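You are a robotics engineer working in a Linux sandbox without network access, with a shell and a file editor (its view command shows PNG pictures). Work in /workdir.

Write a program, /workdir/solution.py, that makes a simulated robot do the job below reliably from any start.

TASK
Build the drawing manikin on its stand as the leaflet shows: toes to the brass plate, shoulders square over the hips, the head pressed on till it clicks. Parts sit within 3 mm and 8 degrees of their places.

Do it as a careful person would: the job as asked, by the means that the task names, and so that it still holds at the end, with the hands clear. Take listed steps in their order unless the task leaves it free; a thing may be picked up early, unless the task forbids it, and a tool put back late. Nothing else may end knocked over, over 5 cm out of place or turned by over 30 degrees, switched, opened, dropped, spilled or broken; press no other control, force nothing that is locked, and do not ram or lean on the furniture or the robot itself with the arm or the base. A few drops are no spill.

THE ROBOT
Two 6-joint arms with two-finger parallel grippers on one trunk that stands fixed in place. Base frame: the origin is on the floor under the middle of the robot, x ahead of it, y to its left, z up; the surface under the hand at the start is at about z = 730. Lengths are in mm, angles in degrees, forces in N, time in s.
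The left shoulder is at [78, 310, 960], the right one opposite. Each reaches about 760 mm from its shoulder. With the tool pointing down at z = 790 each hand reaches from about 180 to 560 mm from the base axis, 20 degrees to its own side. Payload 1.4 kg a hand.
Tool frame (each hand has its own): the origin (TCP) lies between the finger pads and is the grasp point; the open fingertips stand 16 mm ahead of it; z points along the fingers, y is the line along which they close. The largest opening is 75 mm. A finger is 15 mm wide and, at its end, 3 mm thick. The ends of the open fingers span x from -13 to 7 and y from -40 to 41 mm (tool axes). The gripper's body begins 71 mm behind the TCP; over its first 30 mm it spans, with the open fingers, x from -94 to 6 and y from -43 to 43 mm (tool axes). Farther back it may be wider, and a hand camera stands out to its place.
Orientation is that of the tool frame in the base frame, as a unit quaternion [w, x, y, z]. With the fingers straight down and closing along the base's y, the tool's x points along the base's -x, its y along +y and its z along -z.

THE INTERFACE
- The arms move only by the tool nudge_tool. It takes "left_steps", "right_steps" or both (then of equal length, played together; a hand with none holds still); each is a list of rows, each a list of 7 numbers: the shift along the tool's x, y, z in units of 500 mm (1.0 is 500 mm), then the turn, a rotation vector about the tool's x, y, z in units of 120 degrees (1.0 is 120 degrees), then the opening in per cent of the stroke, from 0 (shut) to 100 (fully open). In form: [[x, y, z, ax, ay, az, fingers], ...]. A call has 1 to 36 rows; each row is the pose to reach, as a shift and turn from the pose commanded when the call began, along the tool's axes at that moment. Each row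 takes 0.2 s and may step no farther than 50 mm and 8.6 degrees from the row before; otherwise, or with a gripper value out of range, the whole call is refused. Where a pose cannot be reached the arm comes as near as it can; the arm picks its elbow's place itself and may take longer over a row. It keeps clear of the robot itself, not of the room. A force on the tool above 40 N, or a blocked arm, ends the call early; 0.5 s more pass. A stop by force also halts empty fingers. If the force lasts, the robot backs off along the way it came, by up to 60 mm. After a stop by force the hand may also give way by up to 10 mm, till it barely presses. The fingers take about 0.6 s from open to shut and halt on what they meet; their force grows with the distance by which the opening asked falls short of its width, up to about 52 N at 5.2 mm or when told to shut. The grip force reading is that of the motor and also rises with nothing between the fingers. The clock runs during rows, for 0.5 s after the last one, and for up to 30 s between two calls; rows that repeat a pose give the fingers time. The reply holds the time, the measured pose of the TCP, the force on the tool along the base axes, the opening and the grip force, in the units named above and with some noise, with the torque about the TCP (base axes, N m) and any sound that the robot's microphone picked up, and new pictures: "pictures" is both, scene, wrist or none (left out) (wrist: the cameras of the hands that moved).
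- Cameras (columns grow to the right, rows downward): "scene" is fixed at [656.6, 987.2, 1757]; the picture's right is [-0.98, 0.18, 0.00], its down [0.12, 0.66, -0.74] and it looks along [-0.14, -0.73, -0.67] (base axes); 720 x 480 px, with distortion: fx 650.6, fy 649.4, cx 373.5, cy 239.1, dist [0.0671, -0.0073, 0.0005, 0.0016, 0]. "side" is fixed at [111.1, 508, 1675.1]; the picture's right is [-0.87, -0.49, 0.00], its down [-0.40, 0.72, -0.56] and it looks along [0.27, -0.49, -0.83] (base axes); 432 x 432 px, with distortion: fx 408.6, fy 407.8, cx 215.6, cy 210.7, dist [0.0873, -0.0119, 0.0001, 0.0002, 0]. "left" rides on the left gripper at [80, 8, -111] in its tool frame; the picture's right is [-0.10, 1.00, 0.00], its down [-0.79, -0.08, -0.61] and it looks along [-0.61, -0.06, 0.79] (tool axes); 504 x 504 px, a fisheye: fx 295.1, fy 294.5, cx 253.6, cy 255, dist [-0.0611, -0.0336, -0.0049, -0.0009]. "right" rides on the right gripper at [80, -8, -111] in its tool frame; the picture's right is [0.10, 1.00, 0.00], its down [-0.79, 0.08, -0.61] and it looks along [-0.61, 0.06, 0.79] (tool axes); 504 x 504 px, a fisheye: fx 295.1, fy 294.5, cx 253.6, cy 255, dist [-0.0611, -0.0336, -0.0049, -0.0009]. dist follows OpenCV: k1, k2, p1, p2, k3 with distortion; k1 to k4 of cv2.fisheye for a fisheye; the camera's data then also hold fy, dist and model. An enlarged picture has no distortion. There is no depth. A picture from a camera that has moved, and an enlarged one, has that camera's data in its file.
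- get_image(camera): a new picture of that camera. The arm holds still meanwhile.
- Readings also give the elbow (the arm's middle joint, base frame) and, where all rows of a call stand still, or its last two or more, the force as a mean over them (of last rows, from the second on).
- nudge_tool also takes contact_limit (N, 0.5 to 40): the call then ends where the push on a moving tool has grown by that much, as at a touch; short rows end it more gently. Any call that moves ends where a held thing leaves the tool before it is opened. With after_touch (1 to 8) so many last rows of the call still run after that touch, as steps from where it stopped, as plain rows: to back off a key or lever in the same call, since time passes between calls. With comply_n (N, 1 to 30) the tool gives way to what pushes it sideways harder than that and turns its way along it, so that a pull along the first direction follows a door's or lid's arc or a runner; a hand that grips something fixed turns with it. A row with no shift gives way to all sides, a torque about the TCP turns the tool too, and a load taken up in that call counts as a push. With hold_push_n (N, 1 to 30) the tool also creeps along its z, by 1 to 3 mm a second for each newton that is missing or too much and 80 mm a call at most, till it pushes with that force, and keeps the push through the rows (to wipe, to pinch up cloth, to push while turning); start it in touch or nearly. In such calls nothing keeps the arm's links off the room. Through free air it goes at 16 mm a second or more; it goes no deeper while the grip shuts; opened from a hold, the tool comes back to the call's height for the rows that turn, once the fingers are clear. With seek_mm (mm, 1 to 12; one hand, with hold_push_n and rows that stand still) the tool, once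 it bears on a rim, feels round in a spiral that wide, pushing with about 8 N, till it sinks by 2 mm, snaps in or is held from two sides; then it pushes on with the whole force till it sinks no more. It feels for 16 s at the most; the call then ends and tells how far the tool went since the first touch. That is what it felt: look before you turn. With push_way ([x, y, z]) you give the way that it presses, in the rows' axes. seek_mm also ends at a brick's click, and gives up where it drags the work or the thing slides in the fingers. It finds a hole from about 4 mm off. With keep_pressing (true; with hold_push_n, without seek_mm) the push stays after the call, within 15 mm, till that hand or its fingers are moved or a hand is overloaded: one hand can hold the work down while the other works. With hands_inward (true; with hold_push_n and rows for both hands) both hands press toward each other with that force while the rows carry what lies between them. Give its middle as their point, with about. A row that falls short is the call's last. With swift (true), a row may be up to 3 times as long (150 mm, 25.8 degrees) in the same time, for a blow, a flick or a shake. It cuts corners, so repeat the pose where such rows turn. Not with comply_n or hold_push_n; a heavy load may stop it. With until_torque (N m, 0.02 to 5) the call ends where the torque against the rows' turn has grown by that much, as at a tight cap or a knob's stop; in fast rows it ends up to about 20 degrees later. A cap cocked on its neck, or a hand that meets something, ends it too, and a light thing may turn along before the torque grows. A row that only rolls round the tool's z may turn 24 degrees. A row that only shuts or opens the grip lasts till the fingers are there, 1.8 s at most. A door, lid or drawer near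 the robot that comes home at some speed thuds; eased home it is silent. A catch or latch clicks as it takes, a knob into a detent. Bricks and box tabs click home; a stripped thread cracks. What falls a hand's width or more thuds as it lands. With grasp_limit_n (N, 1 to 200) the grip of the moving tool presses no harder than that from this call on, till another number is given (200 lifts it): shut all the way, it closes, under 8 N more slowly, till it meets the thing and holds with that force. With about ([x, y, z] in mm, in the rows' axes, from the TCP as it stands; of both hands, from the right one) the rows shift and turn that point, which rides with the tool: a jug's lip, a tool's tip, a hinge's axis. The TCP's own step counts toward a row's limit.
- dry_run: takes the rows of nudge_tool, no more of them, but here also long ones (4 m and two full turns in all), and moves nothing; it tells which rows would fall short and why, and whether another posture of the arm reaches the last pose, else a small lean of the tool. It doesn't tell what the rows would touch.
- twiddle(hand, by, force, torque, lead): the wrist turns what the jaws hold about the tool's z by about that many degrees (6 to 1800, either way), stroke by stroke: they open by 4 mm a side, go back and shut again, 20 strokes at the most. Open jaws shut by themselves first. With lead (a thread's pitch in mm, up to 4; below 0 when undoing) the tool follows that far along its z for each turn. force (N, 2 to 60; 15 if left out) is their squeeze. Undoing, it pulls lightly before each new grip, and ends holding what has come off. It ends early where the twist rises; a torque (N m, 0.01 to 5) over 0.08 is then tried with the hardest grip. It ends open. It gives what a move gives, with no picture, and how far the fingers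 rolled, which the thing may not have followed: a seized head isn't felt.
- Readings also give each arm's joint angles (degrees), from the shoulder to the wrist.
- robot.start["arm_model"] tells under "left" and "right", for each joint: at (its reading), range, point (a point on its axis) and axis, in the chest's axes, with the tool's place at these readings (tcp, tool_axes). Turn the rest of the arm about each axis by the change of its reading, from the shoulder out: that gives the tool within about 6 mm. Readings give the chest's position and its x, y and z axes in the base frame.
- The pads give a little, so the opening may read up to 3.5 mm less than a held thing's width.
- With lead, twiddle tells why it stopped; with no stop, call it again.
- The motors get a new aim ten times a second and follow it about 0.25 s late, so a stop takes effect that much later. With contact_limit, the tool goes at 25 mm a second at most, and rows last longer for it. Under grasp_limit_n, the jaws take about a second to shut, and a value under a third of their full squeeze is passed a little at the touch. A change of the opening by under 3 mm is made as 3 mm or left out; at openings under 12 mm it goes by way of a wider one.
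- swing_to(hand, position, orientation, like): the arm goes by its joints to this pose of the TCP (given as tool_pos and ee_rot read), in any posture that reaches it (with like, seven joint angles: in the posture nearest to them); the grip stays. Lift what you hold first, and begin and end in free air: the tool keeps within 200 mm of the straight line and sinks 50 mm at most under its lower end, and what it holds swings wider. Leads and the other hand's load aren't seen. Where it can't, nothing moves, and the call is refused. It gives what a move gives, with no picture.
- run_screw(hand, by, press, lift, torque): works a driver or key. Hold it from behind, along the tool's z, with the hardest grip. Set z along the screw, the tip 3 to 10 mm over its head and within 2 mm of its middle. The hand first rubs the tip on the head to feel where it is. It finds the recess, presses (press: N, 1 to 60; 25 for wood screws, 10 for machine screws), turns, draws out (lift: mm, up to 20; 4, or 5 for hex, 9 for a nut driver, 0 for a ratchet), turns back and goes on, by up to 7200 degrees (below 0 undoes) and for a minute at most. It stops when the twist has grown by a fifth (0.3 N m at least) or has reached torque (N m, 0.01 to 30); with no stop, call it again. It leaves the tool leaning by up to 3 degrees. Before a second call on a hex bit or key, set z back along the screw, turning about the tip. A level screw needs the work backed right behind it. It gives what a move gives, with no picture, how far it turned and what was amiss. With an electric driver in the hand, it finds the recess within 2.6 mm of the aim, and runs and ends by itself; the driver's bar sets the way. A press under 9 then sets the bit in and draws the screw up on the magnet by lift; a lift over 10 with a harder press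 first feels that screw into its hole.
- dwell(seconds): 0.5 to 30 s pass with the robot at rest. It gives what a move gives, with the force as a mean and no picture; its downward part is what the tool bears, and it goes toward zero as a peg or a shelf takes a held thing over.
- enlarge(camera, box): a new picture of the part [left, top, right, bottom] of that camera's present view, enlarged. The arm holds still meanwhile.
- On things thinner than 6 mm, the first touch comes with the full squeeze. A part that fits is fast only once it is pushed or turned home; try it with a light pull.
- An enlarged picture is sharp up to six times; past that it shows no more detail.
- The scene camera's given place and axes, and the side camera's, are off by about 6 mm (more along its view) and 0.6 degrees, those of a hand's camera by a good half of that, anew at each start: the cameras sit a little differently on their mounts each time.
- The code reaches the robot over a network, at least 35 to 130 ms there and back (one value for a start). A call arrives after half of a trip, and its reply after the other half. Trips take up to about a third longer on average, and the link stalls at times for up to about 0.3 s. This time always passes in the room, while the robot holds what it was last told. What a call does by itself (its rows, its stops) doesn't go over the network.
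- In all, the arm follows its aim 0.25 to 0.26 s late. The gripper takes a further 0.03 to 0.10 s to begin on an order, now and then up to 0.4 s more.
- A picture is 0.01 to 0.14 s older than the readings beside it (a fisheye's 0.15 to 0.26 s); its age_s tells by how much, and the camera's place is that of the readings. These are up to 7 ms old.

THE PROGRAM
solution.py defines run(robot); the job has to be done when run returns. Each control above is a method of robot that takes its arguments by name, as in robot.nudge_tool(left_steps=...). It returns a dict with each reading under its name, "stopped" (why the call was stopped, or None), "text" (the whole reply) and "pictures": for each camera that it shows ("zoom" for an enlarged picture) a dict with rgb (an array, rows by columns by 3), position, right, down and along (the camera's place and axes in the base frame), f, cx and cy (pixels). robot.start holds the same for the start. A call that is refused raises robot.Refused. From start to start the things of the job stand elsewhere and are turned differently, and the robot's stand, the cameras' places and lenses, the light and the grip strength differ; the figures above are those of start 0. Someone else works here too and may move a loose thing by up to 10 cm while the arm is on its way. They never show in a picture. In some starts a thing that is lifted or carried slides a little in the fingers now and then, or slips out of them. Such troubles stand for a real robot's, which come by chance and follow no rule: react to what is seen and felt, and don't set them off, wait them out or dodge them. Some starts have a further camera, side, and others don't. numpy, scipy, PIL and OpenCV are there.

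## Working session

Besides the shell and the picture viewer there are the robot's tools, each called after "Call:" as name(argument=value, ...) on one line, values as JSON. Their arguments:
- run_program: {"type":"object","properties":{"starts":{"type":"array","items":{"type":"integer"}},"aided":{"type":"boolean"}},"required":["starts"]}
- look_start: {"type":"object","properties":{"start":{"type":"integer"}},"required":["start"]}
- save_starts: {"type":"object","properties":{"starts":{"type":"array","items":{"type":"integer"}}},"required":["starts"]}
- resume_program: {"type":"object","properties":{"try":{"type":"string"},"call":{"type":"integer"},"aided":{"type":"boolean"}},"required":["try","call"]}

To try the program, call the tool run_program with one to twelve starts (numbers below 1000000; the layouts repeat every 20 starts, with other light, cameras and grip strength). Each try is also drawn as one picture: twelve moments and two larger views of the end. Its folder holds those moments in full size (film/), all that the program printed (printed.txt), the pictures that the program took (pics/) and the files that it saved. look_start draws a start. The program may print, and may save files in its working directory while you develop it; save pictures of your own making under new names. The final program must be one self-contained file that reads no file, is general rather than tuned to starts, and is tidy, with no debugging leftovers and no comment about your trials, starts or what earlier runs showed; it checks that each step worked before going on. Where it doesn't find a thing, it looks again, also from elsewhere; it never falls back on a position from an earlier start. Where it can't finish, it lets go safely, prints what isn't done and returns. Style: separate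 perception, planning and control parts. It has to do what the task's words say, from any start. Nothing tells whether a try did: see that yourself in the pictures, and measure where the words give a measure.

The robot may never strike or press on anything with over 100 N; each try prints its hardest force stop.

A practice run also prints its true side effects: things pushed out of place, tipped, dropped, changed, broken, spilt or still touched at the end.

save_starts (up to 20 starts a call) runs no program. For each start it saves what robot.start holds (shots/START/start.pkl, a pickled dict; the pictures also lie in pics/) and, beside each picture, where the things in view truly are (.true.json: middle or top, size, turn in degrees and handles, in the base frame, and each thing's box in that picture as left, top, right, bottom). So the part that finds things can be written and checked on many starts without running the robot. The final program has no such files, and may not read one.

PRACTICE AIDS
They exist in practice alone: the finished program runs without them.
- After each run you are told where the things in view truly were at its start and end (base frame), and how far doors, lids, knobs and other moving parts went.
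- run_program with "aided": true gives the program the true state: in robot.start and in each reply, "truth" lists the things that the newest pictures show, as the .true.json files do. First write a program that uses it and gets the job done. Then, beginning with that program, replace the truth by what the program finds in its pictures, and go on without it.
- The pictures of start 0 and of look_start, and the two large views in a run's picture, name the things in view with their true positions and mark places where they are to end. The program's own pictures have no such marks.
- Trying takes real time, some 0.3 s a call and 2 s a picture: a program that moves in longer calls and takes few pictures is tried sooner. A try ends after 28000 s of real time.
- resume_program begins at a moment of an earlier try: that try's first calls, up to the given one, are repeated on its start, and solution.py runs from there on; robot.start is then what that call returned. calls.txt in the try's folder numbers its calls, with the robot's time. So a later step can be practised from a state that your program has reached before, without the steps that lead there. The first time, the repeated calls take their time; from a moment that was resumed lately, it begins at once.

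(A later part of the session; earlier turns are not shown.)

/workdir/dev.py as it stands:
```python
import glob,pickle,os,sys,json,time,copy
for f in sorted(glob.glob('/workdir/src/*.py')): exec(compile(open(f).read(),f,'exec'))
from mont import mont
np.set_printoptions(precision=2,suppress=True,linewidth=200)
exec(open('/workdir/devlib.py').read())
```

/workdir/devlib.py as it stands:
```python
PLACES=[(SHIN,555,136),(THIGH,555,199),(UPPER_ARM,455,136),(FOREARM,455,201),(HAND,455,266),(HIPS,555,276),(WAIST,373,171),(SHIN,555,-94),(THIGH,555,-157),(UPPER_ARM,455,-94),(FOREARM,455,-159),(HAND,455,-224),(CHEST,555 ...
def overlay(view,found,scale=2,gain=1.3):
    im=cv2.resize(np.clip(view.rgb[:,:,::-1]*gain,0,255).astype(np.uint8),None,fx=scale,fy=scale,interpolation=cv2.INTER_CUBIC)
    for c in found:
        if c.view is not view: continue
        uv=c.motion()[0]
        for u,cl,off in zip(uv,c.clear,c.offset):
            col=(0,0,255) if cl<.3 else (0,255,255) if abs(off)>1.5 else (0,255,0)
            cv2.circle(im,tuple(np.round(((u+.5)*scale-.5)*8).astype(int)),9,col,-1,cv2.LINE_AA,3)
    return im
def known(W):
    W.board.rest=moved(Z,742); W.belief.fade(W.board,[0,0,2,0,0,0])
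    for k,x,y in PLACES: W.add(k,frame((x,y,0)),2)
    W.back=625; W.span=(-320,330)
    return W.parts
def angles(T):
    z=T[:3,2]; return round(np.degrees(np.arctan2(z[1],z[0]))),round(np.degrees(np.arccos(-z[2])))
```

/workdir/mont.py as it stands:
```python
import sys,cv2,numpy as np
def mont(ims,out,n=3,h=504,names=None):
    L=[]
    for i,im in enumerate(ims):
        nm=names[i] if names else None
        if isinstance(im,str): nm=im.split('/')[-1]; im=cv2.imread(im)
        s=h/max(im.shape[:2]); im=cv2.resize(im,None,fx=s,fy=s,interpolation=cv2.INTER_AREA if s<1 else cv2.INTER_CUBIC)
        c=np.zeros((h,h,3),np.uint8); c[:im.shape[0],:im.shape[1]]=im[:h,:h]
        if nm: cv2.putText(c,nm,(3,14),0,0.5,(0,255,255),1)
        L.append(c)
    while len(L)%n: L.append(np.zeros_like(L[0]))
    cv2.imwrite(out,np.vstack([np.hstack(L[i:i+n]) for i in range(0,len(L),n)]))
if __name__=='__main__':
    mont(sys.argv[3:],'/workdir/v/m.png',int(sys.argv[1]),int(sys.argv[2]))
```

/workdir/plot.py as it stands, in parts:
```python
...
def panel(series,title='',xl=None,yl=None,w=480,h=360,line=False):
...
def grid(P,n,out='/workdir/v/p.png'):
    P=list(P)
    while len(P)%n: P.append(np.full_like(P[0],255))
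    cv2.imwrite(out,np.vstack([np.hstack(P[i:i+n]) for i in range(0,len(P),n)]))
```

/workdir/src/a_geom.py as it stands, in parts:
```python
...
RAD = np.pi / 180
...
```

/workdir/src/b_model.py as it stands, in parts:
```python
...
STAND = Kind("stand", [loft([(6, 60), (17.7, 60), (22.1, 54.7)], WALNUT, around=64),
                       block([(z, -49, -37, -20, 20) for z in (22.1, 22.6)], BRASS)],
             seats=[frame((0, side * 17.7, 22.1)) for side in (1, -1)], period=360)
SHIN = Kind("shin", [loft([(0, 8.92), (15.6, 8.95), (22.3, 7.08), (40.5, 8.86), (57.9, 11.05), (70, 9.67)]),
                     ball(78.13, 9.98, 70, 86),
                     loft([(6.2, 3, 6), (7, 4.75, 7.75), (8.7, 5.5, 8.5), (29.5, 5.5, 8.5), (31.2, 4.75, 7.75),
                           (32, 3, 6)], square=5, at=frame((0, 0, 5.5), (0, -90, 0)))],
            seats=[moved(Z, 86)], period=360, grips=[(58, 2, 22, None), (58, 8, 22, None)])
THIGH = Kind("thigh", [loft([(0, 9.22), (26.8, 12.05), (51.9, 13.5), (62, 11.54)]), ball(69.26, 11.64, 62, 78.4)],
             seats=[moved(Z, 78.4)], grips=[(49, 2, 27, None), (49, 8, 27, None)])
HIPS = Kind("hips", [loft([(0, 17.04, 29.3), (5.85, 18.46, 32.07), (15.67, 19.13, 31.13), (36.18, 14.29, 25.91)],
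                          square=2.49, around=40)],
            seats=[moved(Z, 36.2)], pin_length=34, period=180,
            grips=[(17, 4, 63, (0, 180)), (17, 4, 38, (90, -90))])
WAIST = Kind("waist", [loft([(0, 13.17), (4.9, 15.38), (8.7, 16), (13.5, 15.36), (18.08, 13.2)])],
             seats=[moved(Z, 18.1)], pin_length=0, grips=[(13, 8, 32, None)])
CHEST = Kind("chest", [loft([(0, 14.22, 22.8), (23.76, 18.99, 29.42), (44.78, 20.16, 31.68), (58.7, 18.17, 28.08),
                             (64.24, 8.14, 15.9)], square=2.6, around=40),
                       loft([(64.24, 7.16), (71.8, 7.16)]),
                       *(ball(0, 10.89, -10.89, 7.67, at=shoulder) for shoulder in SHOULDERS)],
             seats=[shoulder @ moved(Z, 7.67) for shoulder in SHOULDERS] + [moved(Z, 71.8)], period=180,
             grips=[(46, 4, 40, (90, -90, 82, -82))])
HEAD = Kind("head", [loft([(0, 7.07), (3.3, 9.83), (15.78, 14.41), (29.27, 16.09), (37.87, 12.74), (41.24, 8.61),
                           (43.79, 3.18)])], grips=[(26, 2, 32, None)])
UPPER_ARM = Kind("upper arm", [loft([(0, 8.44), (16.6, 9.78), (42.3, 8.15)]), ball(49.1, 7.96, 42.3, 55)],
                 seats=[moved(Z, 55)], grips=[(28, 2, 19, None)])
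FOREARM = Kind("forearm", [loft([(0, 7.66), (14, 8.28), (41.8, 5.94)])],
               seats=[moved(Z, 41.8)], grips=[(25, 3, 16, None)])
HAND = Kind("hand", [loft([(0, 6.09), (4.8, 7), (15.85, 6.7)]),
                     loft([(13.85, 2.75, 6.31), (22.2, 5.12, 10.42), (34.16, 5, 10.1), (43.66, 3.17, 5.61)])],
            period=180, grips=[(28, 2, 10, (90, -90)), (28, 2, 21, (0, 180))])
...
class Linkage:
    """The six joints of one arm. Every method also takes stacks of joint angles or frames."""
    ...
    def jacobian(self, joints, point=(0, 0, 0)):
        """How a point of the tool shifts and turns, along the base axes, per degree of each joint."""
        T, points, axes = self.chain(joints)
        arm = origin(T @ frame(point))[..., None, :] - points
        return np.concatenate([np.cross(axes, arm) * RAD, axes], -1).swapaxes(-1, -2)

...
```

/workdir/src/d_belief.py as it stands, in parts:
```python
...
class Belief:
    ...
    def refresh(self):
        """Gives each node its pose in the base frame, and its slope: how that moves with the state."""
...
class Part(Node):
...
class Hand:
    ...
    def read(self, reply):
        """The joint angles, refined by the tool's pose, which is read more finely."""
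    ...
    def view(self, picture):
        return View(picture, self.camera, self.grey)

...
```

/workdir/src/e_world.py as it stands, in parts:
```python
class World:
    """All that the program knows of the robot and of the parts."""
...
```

```bash
cd /workdir; grep -v "^      fit" runs/014_start1/log.txt | grep -v "^  File\|^    " | cut -c1-220 | head -80
```

```text
left [-0.19  0.06 -0.24  1.05  0.2  -0.4   0.    0.04 -0.03  0.06 -0.27  0.  ] [ 2.49  3.56 -3.58 -0.36 -0.35  0.47]
right [-1.54 -0.48  0.19  0.85 -2.08  1.98  0.    0.1  -0.03 -0.33  0.03  0.  ] [-2.74 -3.11  1.35  0.06  1.23 -0.51]
  creep t=74.9 c=31 0.77
  take_hold t=79.2 c=33 left width 20.4 22 36.9
  pick t=81.6 c=35 (-15, 50) inhand [-2.02 -0.02  0.07 -0.75  0.59  0.58] m 0.97 ([543.0, 137.0, 827.0], -90.0, 1)
  bring t=89.3 c=38 (-14, 50) 0.5 [ 34.  33. 105.  -7. 104.  12.] watch (75, 50)
  measure_at t=90.0 c=41 right shin [-5.74 -2.54 28.02  0.02 -0.57 -1.05] m 0.88 own [ 0.66 -0.32 -0.18 -0.27 -0.71 -0.11] ([503.0, 36.0, 842.0], -90.0, 1)
  measure_at t=92.8 c=45 right shin [ 0.69 -1.45 20.65 -0.46 -0.08 -0.18] m 0.87 own [ 0.57 -0.4  -0.14 -0.4  -0.54 -0.34] ([510.0, 37.0, 835.0], -89.0, 0)
  creep t=233.4 c=70 0.2
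  measure_at t=234.9 c=74 right shin [-0.44 -0.6  15.08 -0.56  0.42 -0.08] m 0.84 own [ 0.62 -0.79 -0.2  -0.71 -0.55 -0.35] ([509.0, 38.0, 829.0], -90.0, 1)
  creep t=246.1 c=77 0.18
  measure_at t=246.8 c=80 right shin [-0.03  0.27 15.25 -0.62  0.4   0.2 ] m 0.85 own [ 0.55 -0.81 -0.11 -0.76 -0.57 -0.18] ([509.0, 39.0, 829.0], -90.0, 1)
  creep t=403.1 c=106 0.46
  measure_at t=403.8 c=109 right shin [-0.2   0.06 10.4  -0.49  0.78  0.22] m 0.83 own [ 0.51 -1.11 -0.19 -0.97 -0.44 -0.26] ([510.0, 39.0, 824.0], -90.0, 1)
  measure_at t=406.0 c=112 right shin [ 0.18  0.28  2.82 -0.19 -0.33 -1.07] m 0.64 own [ 0.77 -1.13  0.22 -0.96 -0.8  -1.26] ([509.0, 39.0, 816.0], -90.0, 0)
  measure_at t=408.0 c=115 right shin [-0.13  0.15  0.32 -0.02  0.3  -0.9 ] m 0.67 own [-0.13  0.15  0.32 -0.02  0.3  -0.9 ] ([509.0, 39.0, 814.0], -90.0, 0)
  fill t=419.0 c=118 ===== right shin real 295
  creep t=543.4 c=143 0.8
  take_hold t=547.7 c=145 right width 20.4 22 36.9
  pick t=550.1 c=147 (75, 40) inhand [-0.39  0.47  0.24  1.24  0.32  0.16] m 0.7 ([541.0, -96.0, 825.0], -90.0, 2)
  bring t=558.0 c=150 (74, 39) 0.8 [ 29.  48.  68.  34.  65. -43.] watch (-15, 62)
  measure_at t=558.8 c=153 left shin [-0.19  1.54 36.2  -0.47 -0.11  1.61] m 0.94 own [-0.17  0.23 -0.49 -0.73  0.4   1.22] ([509.0, 5.0, 850.0], -89.0, 1)
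  measure_at t=561.7 c=157 left shin [-0.31 -2.49 17.79 -0.33 -0.04  0.78] m 0.87 own [-0.05 -0.11 -0.05 -1.11  0.28  2.1 ] ([509.0, 1.0, 832.0], -90.0, 0)
  creep t=667.2 c=175 0.1
  measure_at t=668.0 c=178 left shin [-0.36 -1.34 14.93 -1.76 -0.06  0.13] m 0.83 own [-0.05 -1.52 -0.05 -2.53  0.25  1.22] ([509.0, 3.0, 829.0], -90.0, 2)
  creep t=688.9 c=182 0.1
  measure_at t=689.7 c=185 left shin [-0.21 -0.19 15.3  -2.31 -0.04  0.16] m 0.86 own [-0.1  -2.18 -0.   -3.11  0.39  1.1 ] ([509.0, 5.0, 829.0], -90.0, 2)
  measure_at t=692.7 c=189 left shin [-0.2  -0.35 10.6  -0.29  0.38 -0.73] m 0.82 own [-0.27 -2.32  0.13 -3.18  0.41  0.64] ([509.0, 3.0, 825.0], -90.0, 0)
  measure_at t=694.9 c=192 left shin [-0.09 -0.09  3.4  -0.25 -0.15  0.36] m 0.85 own [-0.28 -2.53  0.1  -3.32  0.41  1.2 ] ([509.0, 3.0, 818.0], -90.0, 0)
  measure_at t=697.0 c=195 left shin [ 0.1  -0.23 -0.49 -0.33 -0.14  0.47] m 0.72 own [ 0.1  -0.23 -0.49 -0.33 -0.14  0.47] ([509.0, 3.0, 814.0], -90.0, 0)
  fill t=708.1 c=198 ===== left shin real 447
  creep t=754.5 c=212 0.92
  take_hold t=758.9 c=214 left width 24.8 27 36.8
  pick t=761.3 c=216 (-15, 50) inhand [ 0.18 -0.11 -0.13 -0.25  0.41  0.  ] m 0.94 ([552.0, 199.0, 822.0], -90.0, 1)
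  bring t=769.5 c=219 (-44, 50) 0.3 [ 26.  25.  96.   9.  75. -12.] watch (46, 61)
  measure_at t=770.3 c=222 right thigh [-2.81  4.55 28.92  0.71  0.78  0.16] m 0.92 own [-0.43  0.26 -0.17  0.1   0.22  0.  ] ([518.0, 43.0, 925.0], -120.0, 1)
  measure_at t=773.1 c=226 right thigh [-0.1   1.15 21.01 -0.35  0.08 -0.07] m 0.91 own [-0.35  0.23  0.05  0.17  0.22  0.  ] ([520.0, 40.0, 917.0], -120.0, 0)
  creep t=882.6 c=244 0.17
  measure_at t=883.4 c=247 right thigh [-0.23  0.13 15.16 -0.25  0.6  -0.22] m 0.92 own [-0.22  0.23 -0.03  0.15  0.12  0.  ] ([520.0, 39.0, 911.0], -120.0, 0)
  creep t=1006.0 c=268 0.14
  measure_at t=1006.8 c=271 right thigh [ 0.06  0.05 10.61 -0.15  0.58 -0.27] m 0.98 own [-0.28  0.41  0.19 -0.02 -0.16  0.  ] ([521.0, 39.0, 906.0], -120.0, 1)
  measure_at t=1009.0 c=274 right thigh [ 0.14  0.14  2.9   0.1  -1.22 -0.11] m 0.97 own [-0.11  0.2   0.15 -0.01 -0.13  0.  ] ([522.0, 39.0, 899.0], -120.0, 0)
  measure_at t=1011.0 c=277 right thigh [-0.03  0.04  0.09  0.2   0.07 -0.  ] m 0.97 own [-0.03  0.04  0.09  0.2   0.07  0.  ] ([520.0, 39.0, 896.0], -120.0, 0)
  fill t=1021.4 c=280 ===== right thigh real 644
  creep t=1075.5 c=295 0.32
  take_hold t=1080.1 c=297 right width 24.8 27 36.6
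  pick t=1082.5 c=299 (15, 50) inhand [ 0.34 -0.13  0.24 -0.71  1.08  0.  ] m 0.99 ([553.0, -158.0, 823.0], -90.0, 1)
  bring t=1092.4 c=302 (75, 51) 0.6 [ 26.  38.  74.  30.  54. -41.] watch (-15, 62)
  measure_at t=1093.1 c=305 left thigh [-2.79 -1.19 34.32  1.26  0.59  0.65] m 0.79 own [-0.18  0.11 -0.3   1.04  0.25  0.  ] ([517.0, 1.0, 930.0], -29.0, 1)
  measure_at t=1096.1 c=309 left thigh [ 0.98 -0.77 21.67 -0.03 -0.33 -0.29] m 0.77 own [ 0.07  0.04 -0.29  0.91  0.06  0.  ] ([520.0, 2.0, 918.0], -30.0, 1)
  creep t=1248.4 c=335 1.51
  measure_at t=1249.2 c=338 left thigh [-0.18 -0.27 13.83 -0.41 -0.27 -0.42] m 0.81 own [ 0.25  0.04 -0.07  0.94 -0.45  0.  ] ([519.0, 3.0, 910.0], -29.0, 1)
  creep t=1335.0 c=354 0.13
  measure_at t=1335.7 c=357 left thigh [ 0.16 -0.03 10.54 -0.76 -0.24 -0.43] m 0.79 own [ 0.31 -0.07  0.03  0.78 -0.44  0.  ] ([519.0, 3.0, 906.0], -29.0, 1)
  measure_at t=1337.9 c=360 left thigh [ 0.62 -0.06  2.6   0.34 -0.76  0.07] m 0.82 own [ 0.4   0.22  0.08  0.93 -0.54  0.  ] ([520.0, 2.0, 898.0], -29.0, 1)
  measure_at t=1339.9 c=363 left thigh [0.33 0.14 0.25 0.16 0.04 0.  ] m 0.84 own [0.33 0.14 0.25 0.16 0.04 0.  ] ([520.0, 3.0, 896.0], -29.0, 0)
  fill t=1351.0 c=366 ===== left thigh real 848
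  creep t=1417.0 c=383 0.78
  take_hold t=1420.8 c=385 left width 60.7 63 36.5
  pick t=1423.1 c=387 (0, 50) inhand [ 0.37  0.27  0.21 -0.02 -0.27  0.41] m 0.8 ([552.0, 276.0, 810.0], -90.0, 1)
  bring t=1434.5 c=390 (0, 50) 1.8 [ 38.  29.  79.  27. 116.  25.] watch (90, 50)
  measure_at t=1435.2 c=393 hips [-1.85 -3.12 25.37  0.7   3.14 -1.48] m 0.83 own [-1.13 -0.21 -0.63  0.06  2.51  0.97] ([519.0, 17.0, 989.0], -93.0, 1)
  measure_at t=1438.3 c=397 hips [ 1.53  1.05 14.88  0.05 -0.43 -1.28] m 0.7 own [-0.52 -0.27 -0.54 -0.03  1.98  0.04] ([520.0, 22.0, 978.0], -91.0, 2)
  creep t=1496.2 c=409 0.18
  measure_at t=1496.9 c=412 hips [-0.09 -0.   15.14 -0.07 -0.54 -1.8 ] m 0.72 own [-0.35 -0.27 -0.55 -0.12  1.93 -0.35] ([519.0, 21.0, 979.0], -91.0, 2)
  measure_at t=1499.7 c=416 hips [-1.85  2.2  18.85 -0.12 -0.48 -0.15] m 0.74 own [-0.3  -0.35 -0.38 -0.2   1.33 -0.7 ] ([517.0, 23.0, 982.0], -90.0, 1)
  creep t=1637.3 c=438 0.11
  measure_at t=1638.0 c=441 hips [ 0.18 -0.69 14.85 -0.38 -0.59 -0.36] m 0.73 own [-0.   -0.4  -0.41 -0.24  1.06 -0.43] ([519.0, 20.0, 978.0], -90.0, 1)
  creep t=1654.7 c=445 0.12
  measure_at t=1655.5 c=448 hips [ 0.7   0.74 15.38 -0.26 -1.31 -0.22] m 0.76 own [ 0.45 -0.37 -0.32 -0.24  0.44 -0.49] ([520.0, 22.0, 979.0], -90.0, 1)
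  creep t=1669.6 c=451 0.13
  measure_at t=1670.4 c=454 hips [-0.03  0.05 15.12 -0.36 -1.92 -0.44] m 0.75 own [ 0.2  -0.39 -0.17 -0.34 -0.12 -0.87] ([519.0, 21.0, 978.0], -90.0, 1)
  creep t=1779.4 c=474 0.16
  measure_at t=1780.2 c=477 hips [ 0.75 -0.25 10.32 -0.19 -0.89 -0.31] m 0.7 own [ 0.45 -0.37 -0.32 -0.32  0.51 -0.46] ([519.0, 21.0, 974.0], -90.0, 0)
  measure_at t=1782.3 c=480 hips [-0.21 -0.3   2.94  0.19  1.64  1.28] m 0.6 own [-0.15 -0.26 -0.69 -0.18  2.41  0.12] ([519.0, 21.0, 967.0], -90.0, 1)
  measure_at t=1784.2 c=483 hips [-0.14 -0.16 -0.56 -0.37  2.    2.63] m 0.65 own [ 0.13 -0.58 -0.64 -0.38  2.    2.86] ([520.0, 21.0, 963.0], -90.0, 0)
  fill t=1797.2 c=486 ===== hips real 1158
  creep t=1846.0 c=500 0.55
  take_hold t=1849.7 c=502 left width 29.2 32 36.6
  pick t=1852.1 c=504 (-60, 40) inhand [ 0.38  0.16  0.56 -0.56  0.12  0.  ] m 0.84 ([374.0, 171.0, 791.0], -89.0, 0)
```

```bash
cd /workdir && grep -v "^  File\|^    [a-z~^]" runs/014_start1/log.txt | tail -22 | cut -c1-200; grep -h "TEXT\|STOP" runs/014*/log.txt | cut -c1-200 | head; grep -h "^left \|^right " runs/014*/log.txt; ls runs/014_start1/d | tail -2
```

```text
  measure_at t=1782.3 c=480 hips [-0.21 -0.3   2.94  0.19  1.64  1.28] m 0.6 own [-0.15 -0.26 -0.69 -0.18  2.41  0.12] ([519.0, 21.0, 967.0], -90.0, 1)
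      fit 71 t=1784.2 shin:0.30 thigh:1.00 upper arm:0.25 forearm:0.40 hand:0.84 hips:0.65 shin:0.90 thigh:0.90
  measure_at t=1784.2 c=483 hips [-0.14 -0.16 -0.56 -0.37  2.    2.63] m 0.65 own [ 0.13 -0.58 -0.64 -0.38  2.    2.86] ([520.0, 21.0, 963.0], -90.0, 0)
  fill t=1797.2 c=486 ===== hips real 1158
      fit 72 t=1806.9 upper arm:0.85 forearm:0.97 hand:0.98 waist:1.00 shin:0.95 upper arm:0.46 chest:0.93 stand:0.69 f:0.96 f:0.97
      fit 73 t=1806.9 waist:0.99
      fit 74 t=1812.2 waist:0.85
  creep t=1846.0 c=500 0.55
  take_hold t=1849.7 c=502 left width 29.2 32 36.6
      fit 75 t=1852.1 waist:0.84 shin:0.59 upper arm:0.86 stand:0.97
  pick t=1852.1 c=504 (-60, 40) inhand [ 0.38  0.16  0.56 -0.56  0.12  0.  ] m 0.84 ([374.0, 171.0, 791.0], -89.0, 0)
      fit 76 t=1856.2 shin:0.69 thigh:1.00 upper arm:0.90 forearm:0.65 hips:0.91 shin:0.58 thigh:1.00 upper arm:0.65 chest:0.30 stand:0.96 f:0.95 f:0.95
  bring t=1861.4 c=507 (-74, 40) 0.8 [ 24.  50.  24.  77.  60. -40.] watch (15, 50)
      fit 77 t=1862.3 thigh:0.99 hips:0.84 waist:0.95 thigh:1.00 upper arm:1.00 forearm:1.00 hand:1.00 chest:0.75
  measure_at t=1862.3 c=510 waist [ -5.71   7.07  32.5  -18.7    2.66   3.25] m 0.95 own [ -0.45  -1.     1.35 -18.62  -0.15   0.  ] ([517.0, 26.0, 1010.0], -104.0, 19)
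  !fill Trouble the left hand cannot reach
Traceback (most recent call last):
<run_path>.Trouble: the left hand cannot reach

left [-0.19  0.06 -0.24  1.05  0.2  -0.4   0.    0.04 -0.03  0.06 -0.27  0.  ] [ 2.49  3.56 -3.58 -0.36 -0.35  0.47]
right [-1.54 -0.48  0.19  0.85 -2.08  1.98  0.    0.1  -0.03 -0.33  0.03  0.  ] [-2.74 -3.11  1.35  0.06  1.23 -0.51]
left [-0.58  0.51 -0.46  2.   -0.62 -0.86  0.    0.1  -0.08  0.03 -0.77  0.  ] [ 2.05 -0.56 -3.17  0.25 -0.54  0.25]
right [-0.11  1.04 -0.45  2.41  0.47 -1.94  0.    0.08 -0.08  0.   -0.72  0.  ] [-1.49 -0.56 -1.01  0.44  0.6  -0.31]
left [ 0.63 -0.43 -0.28  0.56  2.21  2.1   0.    0.09 -0.06  0.03  0.2   0.  ] [-0.07 -3.95 -7.09  0.28 -0.75  0.18]
right [ 0.36 -0.69  0.16 -0.39  0.45 -1.25  0.    0.06 -0.04 -0.15  0.36  0.  ] [-0.24  0.38  1.53 -0.    0.86  0.18]
077.jpg
077.pkl
```

```bash
cd /workdir && python3 - <<'E'
import cv2,numpy as np
ims=[cv2.imread(f'runs/014_start1/d/{n:03d}.jpg') for n in (66,71,77)]
ims=[cv2.resize(i,(1400,700)) for i in ims]
cv2.imwrite('v/m.png',np.vstack(ims))
E
```

```text
(no output)
```

View /workdir/v/m.png

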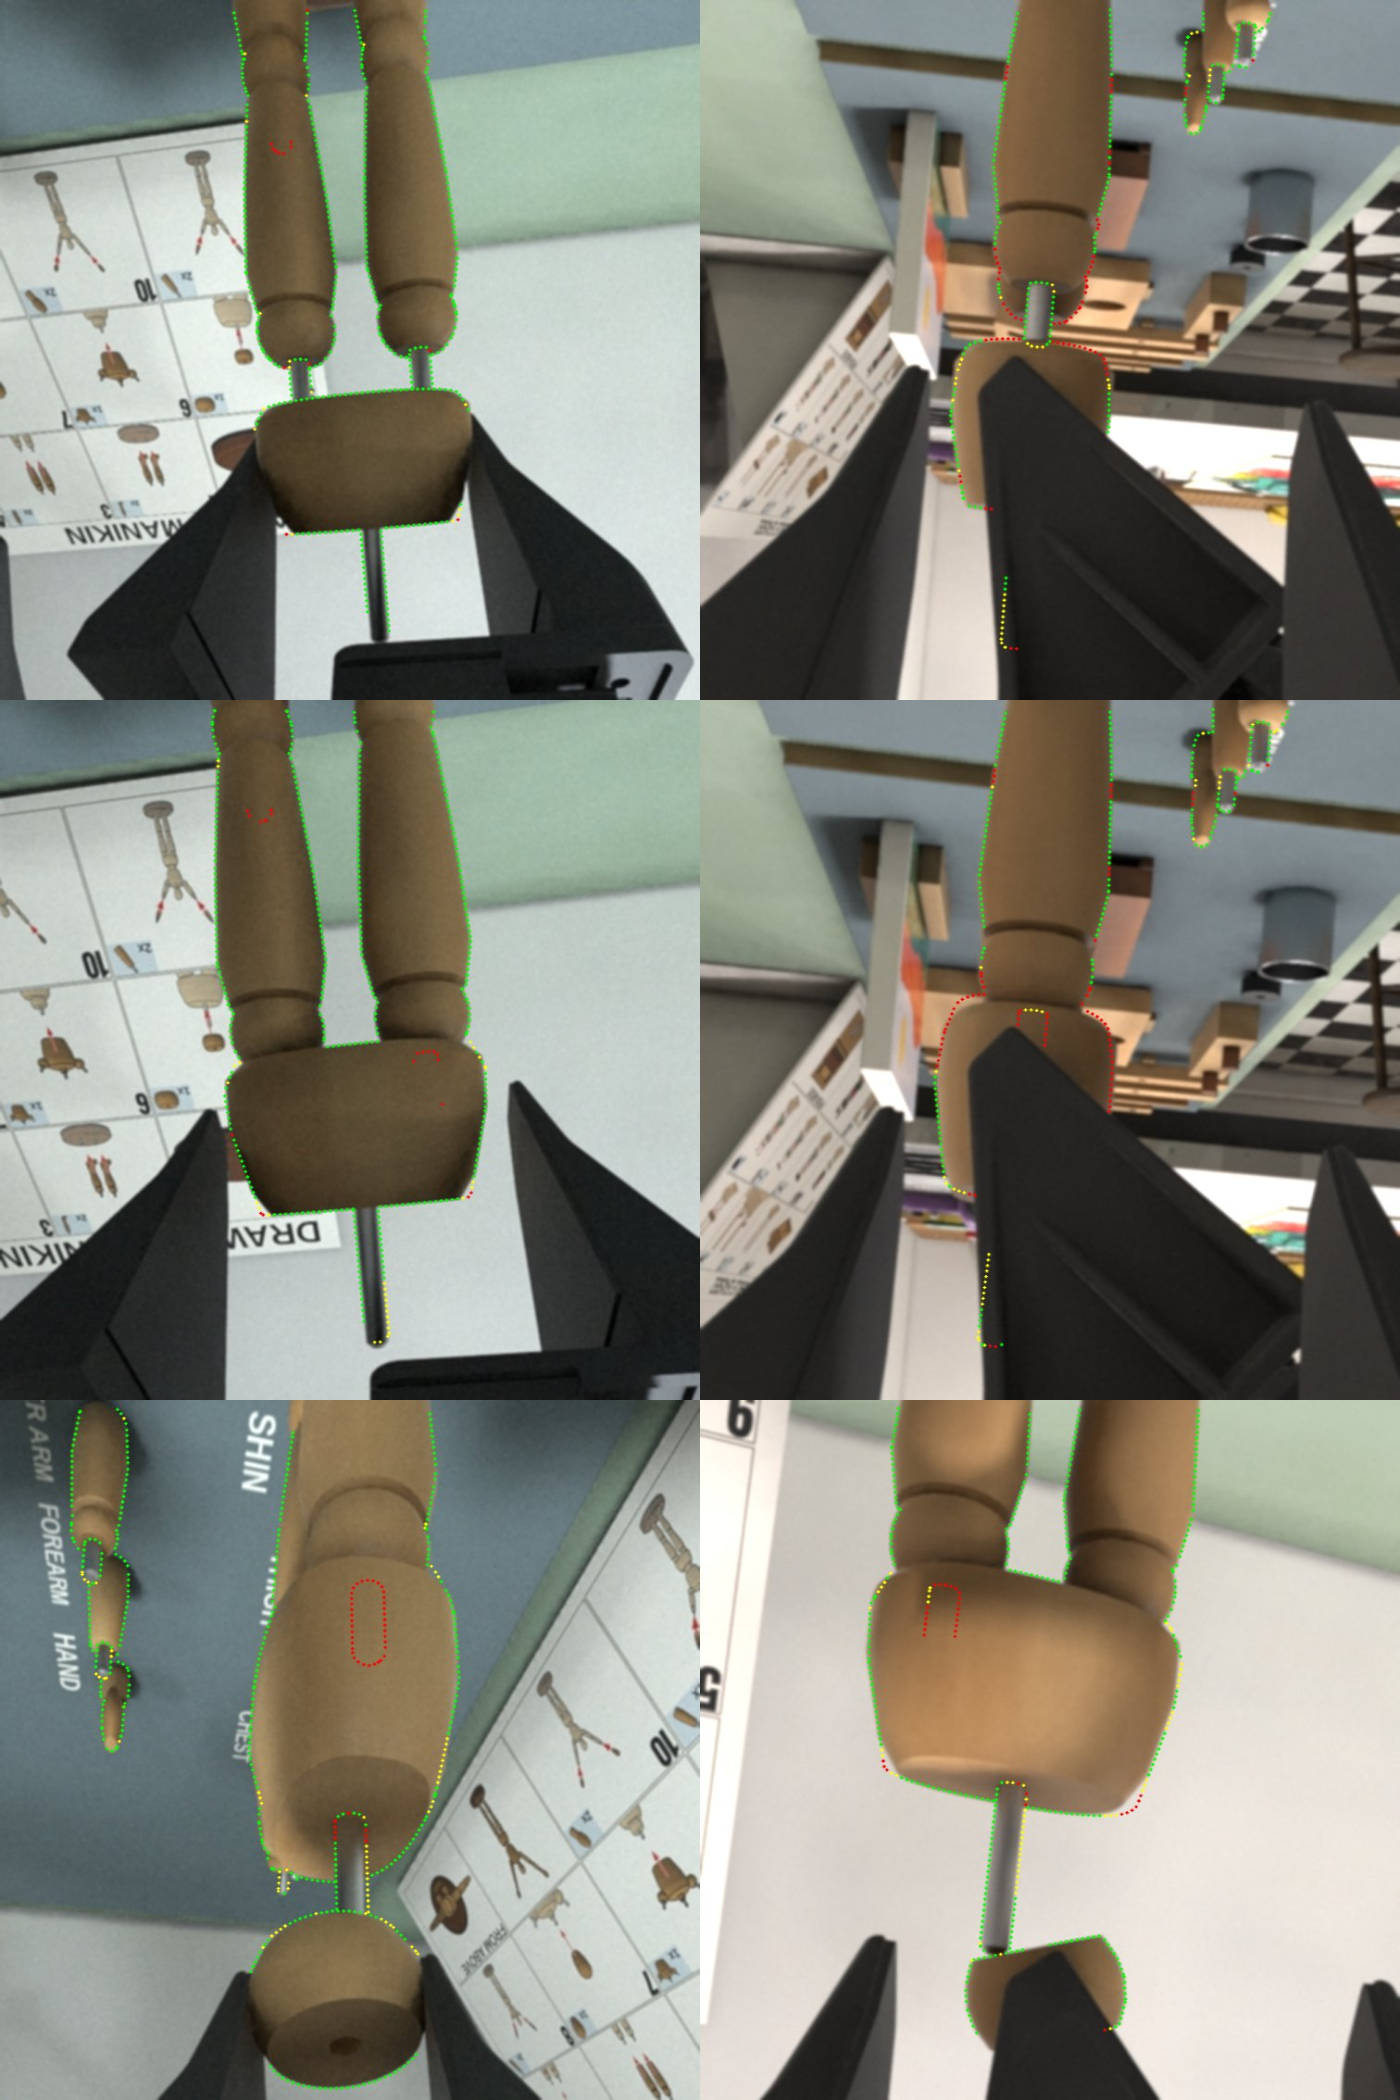

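```bash
cd /workdir && for s in 2 3; do grep "measure_at.*hips\|waist \[\|bring\|take_hold" runs/014_start$s/log.txt | tail -12 | cut -c1-200; done; cat >> dev.py <<'E'
KINDS={k.name:k for k in (STAND,SHIN,THIGH,HIPS,WAIST,CHEST,HEAD,UPPER_ARM,FOREARM,HAND)}
_starts={}
def load(f,after=True):
    before,idx,pics,aft=pickle.load(open(f,'rb')); S=aft if after else before
    sf=os.path.dirname(f)+'/../start.pkl'
    if not os.path.exists(sf): sf=f"shots/{int(f.split('_start')[1].split('/')[0])%20}/start.pkl"
    if sf not in _starts: _starts[sf]=pickle.load(open(sf,'rb'))
    W=World(_starts[sf]); B=W.belief
    for n in S['nodes'][len(B.nodes):]:
        p=Part(KINDS[n[3]],None,n[1]); B.nodes.append(p); W.parts.append(p)
    for node,n in zip(B.nodes,S['nodes']):
        node.parent=None if n[0] is None else B.nodes[n[0]]; node.rest=n[1]; node.span=n[2]
        if n[4] is not None: node.joints=n[4]
    B.state=S['state'].copy(); B.spread=S['spread'].astype(float); B.refresh()
    for h,(w,held,g) in zip(W.hands,S['hands']): h.width=w; h.held=None if held is None else B.nodes[held]; h.grey=g
    W.back=S['back']; W.span=S.get('span',(-320,330))
    V=[]
    for p in pics:
        p=dict(p,rgb=cv2.imdecode(p['rgb'],1)); v=W.hands[p['side']=='right'].view(p); v.side=p['side']; V.append(v)
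    return W,V,[B.nodes[i] for i in idx]
E
python3 - <<'E'
exec(open('dev.py').read())
ims=[]
for f,i in(('runs/014_start1/d/059.pkl',0),('runs/014_start1/d/077.pkl',0),('runs/014_start1/d/077.pkl',1),('runs/014_start1/d/057.pkl',0)):
    W,V,_=load(f); ims.append(np.clip(V[i].rgb[::-1,::-1,::-1]*1.5,0,255).astype(np.uint8))
mont(ims,'v/m.png',2,760)
E
```

```text
  bring t=849.9 c=239 (-45, 51) 0.3 [ 27.  24.  99.   6.  77. -11.] watch (45, 49)
  take_hold t=1105.5 c=309 right width 24.9 27 37.9
  bring t=1118.8 c=314 (90, 50) 0.8 [ 24.  47.  56.  50.  45. -55.] watch (-1, 62)
  take_hold t=1754.0 c=462 left width 60.6 63 37.9
  bring t=1768.0 c=467 (-1, 49) 1.8 [ 38.  28.  79.  28. 116.  26.] watch (90, 50)
  measure_at t=1768.8 c=470 hips [-1.6  -2.49 29.72  0.79  4.14 -2.61] m 0.82 own [-1.51 -0.08 -0.9   0.21  3.94 -0.1 ] ([520.0, 18.0, 993.0], -92.0, 1)
  measure_at t=1772.4 c=474 hips [-0.36 -0.09 11.8   0.32 -0.06  0.78] m 0.66 own [-1.49 -0.16 -0.77  0.1   3.42  0.75] ([520.0, 21.0, 976.0], -90.0, 2)
  measure_at t=1774.8 c=477 hips [-0.23 -0.29  6.09 -0.28 -0.39  1.14] m 0.64 own [-1.29 -0.14 -0.77  0.13  3.45  1.11] ([521.0, 19.0, 970.0], -91.0, 3)
  measure_at t=1776.9 c=480 hips [-0.22 -0.34  5.73 -0.68 -0.33  1.99] m 0.64 own [-1.47 -0.23 -0.92  0.1   4.11  2.06] ([524.0, 17.0, 970.0], -92.0, 3)
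  measure_at t=1779.1 c=483 hips [-0.3  -0.33  5.44 -0.53  0.15  3.46] m 0.64 own [-1.57 -0.22 -1.05  0.15  4.87  2.17] ([526.0, 15.0, 970.0], -94.0, 4)
  measure_at t=1781.5 c=486 hips [ 0.09 -0.47  5.48 -0.52 -0.32  5.54] m 0.68 own [-1.4  -0.44 -1.04  0.09  4.83  4.34] ([526.0, 13.0, 970.0], -98.0, 4)
  !measure_at Astray the hips is not where it was
  bring t=1457.5 c=401 (0, 50) 1.9 [ 37.  29.  80.  28. 113.  22.] watch (90, 50)
  measure_at t=1458.2 c=404 hips [-2.88 -0.62 25.33  0.39  2.38 -5.02] m 0.84 own [-0.83 -0.28 -0.32 -0.15  1.05 -1.38] ([518.0, 20.0, 989.0], -93.0, 2)
  measure_at t=1461.2 c=408 hips [ 0.78  0.22 18.92 -0.02 -0.2   0.53] m 0.78 own [-0.91 -0.27 -0.29 -0.15  0.99 -0.92] ([520.0, 21.0, 982.0], -88.0, 1)
  measure_at t=1496.3 c=417 hips [ 0.1   0.19 15.45  0.39 -0.34  0.73] m 0.69 own [-0.61 -0.14 -0.26 -0.01  0.67 -0.77] ([519.0, 21.0, 979.0], -88.0, 1)
  measure_at t=1571.0 c=433 hips [ 0.08 -0.27 10.25  0.59 -0.17 -0.08] m 0.69 own [-0.27 -0.18 -0.17 -0.1   0.39 -0.22] ([519.0, 20.0, 973.0], -89.0, 1)
  measure_at t=1573.2 c=436 hips [-0.44 -0.06  2.5   0.08  2.25 -0.32] m 0.62 own [-0.86 -0.02 -0.69  0.12  2.76 -1.1 ] ([519.0, 21.0, 966.0], -88.0, 0)
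  measure_at t=1575.2 c=439 hips [-0.58 -0.04 -0.4  -0.21  2.61  1.68] m 0.67 own [-0.04 -0.02 -0.44 -0.19  2.61  0.93] ([520.0, 21.0, 963.0], -89.0, 0)
  take_hold t=1660.2 c=461 left width 30.6 32 36.3
  bring t=1671.8 c=466 (-75, 40) 0.7 [ 23.  49.  28.  75.  57. -43.] watch (15, 49)
  measure_at t=1674.2 c=471 waist [-7.62  9.42 35.64  0.86  1.44  1.53] m 0.81 own [-0.07  1.34  0.24  0.46 -0.29  0.  ] ([514.0, 30.0, 1009.0], -118.0, 3)
  measure_at t=1678.1 c=475 waist [ 1.95 -1.1  50.26 -1.25 -0.69 -0.4 ] m 0.87 own [-0.24  0.92  0.19  0.02 -0.08  0.  ] ([522.0, 20.0, 1023.0], -119.0, 2)
  measure_at t=1681.8 c=479 waist [ 3.11  0.05 48.31 -0.67 -1.49 -0.39] m 0.86 own [-0.27  1.09  0.2   0.07 -0.11  0.  ] ([523.0, 21.0, 1021.0], -119.0, 2)
```

View /workdir/v/m.png

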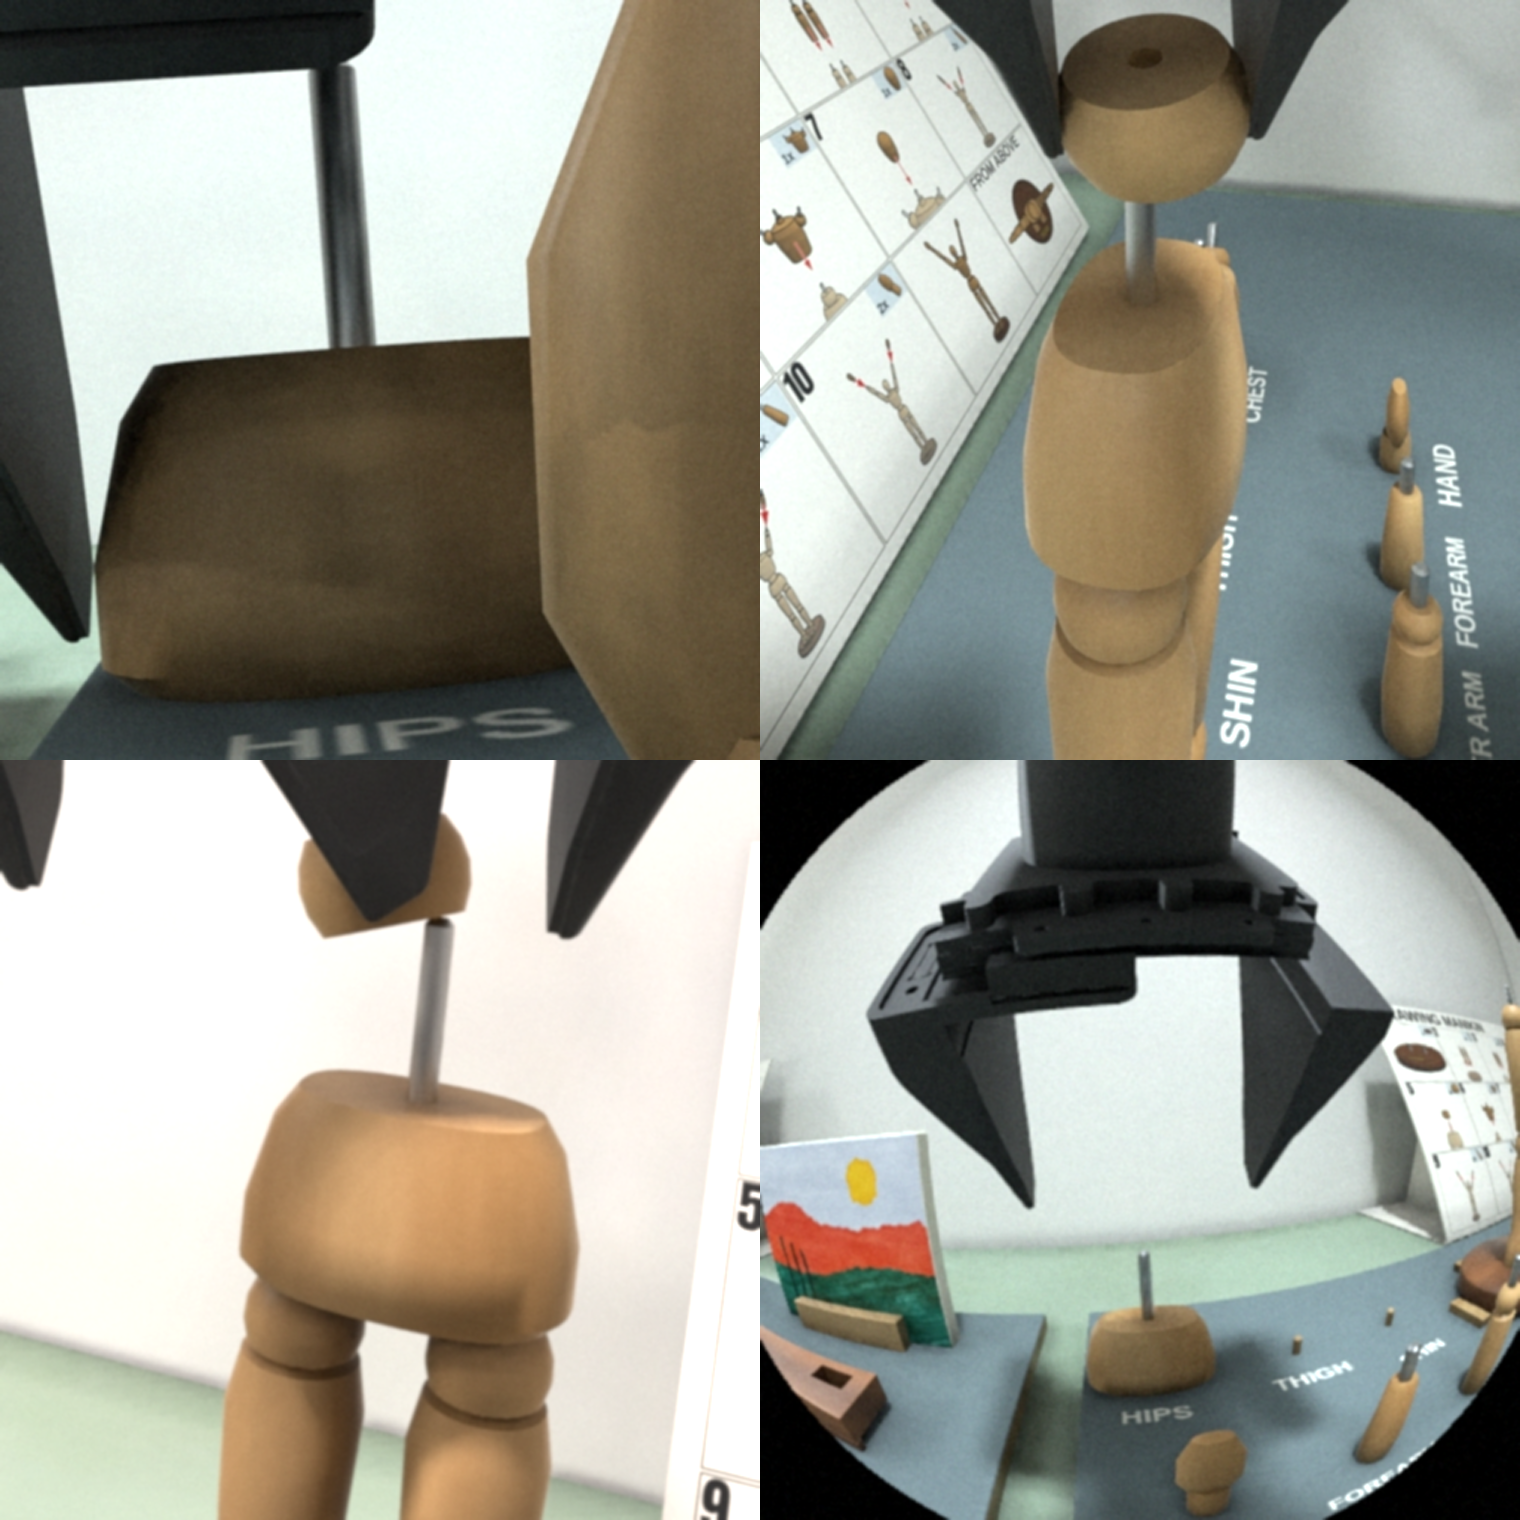

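```bash
cd /workdir && cat > t5.py <<'E'
exec(open('dev.py').read())
from plot import *
st=pickle.load(open('shots/1/start.pkl','rb')); K={s:Linkage(st,s) for s in('left','right')}
R=[];S=[]
for r in sorted(glob.glob('runs/014*')):
    L=pickle.load(open(r+'/W.pkl','rb')); last={}
    for t,s,q,u,F,Tq,w in L:
        if s in last:
            d=q-last[s]
            if np.abs(d).max()>1.5: R.append(np.r_[q,d,u,K[s].load(q)]); 
            if q[2]<35: print(r[-6:],t,q,d,u)
        last[s]=q
        J=K[s].jacobian(q); tau=np.array(F)@J[:3]/RAD/1000+np.array(Tq)@J[3:]
        S.append(np.r_[u,tau])
R=np.array(R); S=np.array(S); P=[]
for j in (1,2,3):
    a=R[:,6+j]>1; b=R[:,6+j]<-1
    P.append(panel([(R[a,18+j],R[a,12+j]),(R[b,18+j],R[b,12+j])],f'J{j+1} short vs load (blue +, red -)',yl=(-2,2)))
for j in (1,2,3):
    a=R[:,6+j]>1; b=R[:,6+j]<-1
    P.append(panel([(R[a,2],R[a,12+j]),(R[b,2],R[b,12+j])],f'J{j+1} short vs J3',yl=(-2,2)))
for j in (1,2,3):
    P.append(panel([(np.sign(R[:,6+j])*np.log10(1+np.abs(R[:,6+j])),R[:,12+j])],f'J{j+1} short vs log move',yl=(-2,2)))
grid(P,3)
for j in range(6):
    m=np.abs(S[:,j])<1.3; print(j,np.polyfit(S[m,j],S[m,6+j],1),S[m,6+j].std())
E
python3 t5.py
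```

```text
start1 1861.4 [ 24.    50.25  24.37  76.7   60.28 -39.74] [  11.56   36.43 -116.41   81.61   -1.43   -0.03] [ 0.03  0.93 -2.51  0.58  0.3   0.15]
start1 1862.3 [ 24.06  49.96  27.68  75.38  60.21 -39.67] [ 0.06 -0.29  3.3  -1.32 -0.07  0.07] [ 0.14  0.27 -3.22  1.28  0.06 -0.07]
start3 1671.8 [ 22.78  48.83  27.53  75.44  57.39 -43.36] [   7.43   37.58 -117.91   88.51  -12.22  -17.85] [ 0.14  2.38 -5.13  2.77  0.1   0.54]
start3 1672.6 [ 22.88  48.84  28.32  75.37  57.42 -43.37] [ 0.1   0.    0.79 -0.07  0.03 -0.02] [ 0.1  -0.   -0.78  0.07 -0.03  0.01]
start3 1673.4 [ 22.97  48.77  29.72  75.1   57.39 -43.38] [ 0.09 -0.06  1.4  -0.27 -0.03 -0.01] [ 0.11  0.06 -1.36  0.26  0.03  0.01]
start3 1674.2 [ 22.99  48.79  29.71  75.13  57.39 -43.38] [ 0.01  0.02 -0.01  0.03  0.   -0.  ] [ 0.19 -0.02  0.01 -0.03 -0.    0.  ]
start3 1677.3 [ 23.46  55.03  15.46  80.39  56.78 -44.3 ] [  0.48   6.23 -14.25   5.26  -0.61  -0.92] [ 0.2   1.62 -1.45  1.19 -0.07 -0.04]
start3 1678.1 [ 23.45  55.03  15.2   80.38  56.77 -44.3 ] [-0.01  0.   -0.26 -0.01 -0.01  0.  ] [ 0.21 -0.    0.26  0.01  0.01 -0.  ]
start3 1681.0 [ 23.69  61.93   1.9   86.53  58.04 -44.11] [  0.24   6.9  -13.3    6.16   1.27   0.19] [  0.34 -11.03  24.25 -11.6   -0.17   0.07]
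start3 1681.8 [ 23.68  61.21   2.59  86.2   58.02 -44.11] [-0.   -0.72  0.7  -0.33 -0.02  0.  ] [ 0.2   0.68 -0.68  0.32  0.02 -0.  ]
0 [-0.6  0. ] 0.37568093338109765
1 [-0.2   0.02] 0.43454679194674944
2 [-1.08  0.02] 0.6526412351126821
3 [-0.81  0.04] 0.45901383938618245
4 [-0.08 -0.  ] 0.13954261339820412
5 [-0.16  0.01] 0.0849504293048885
```

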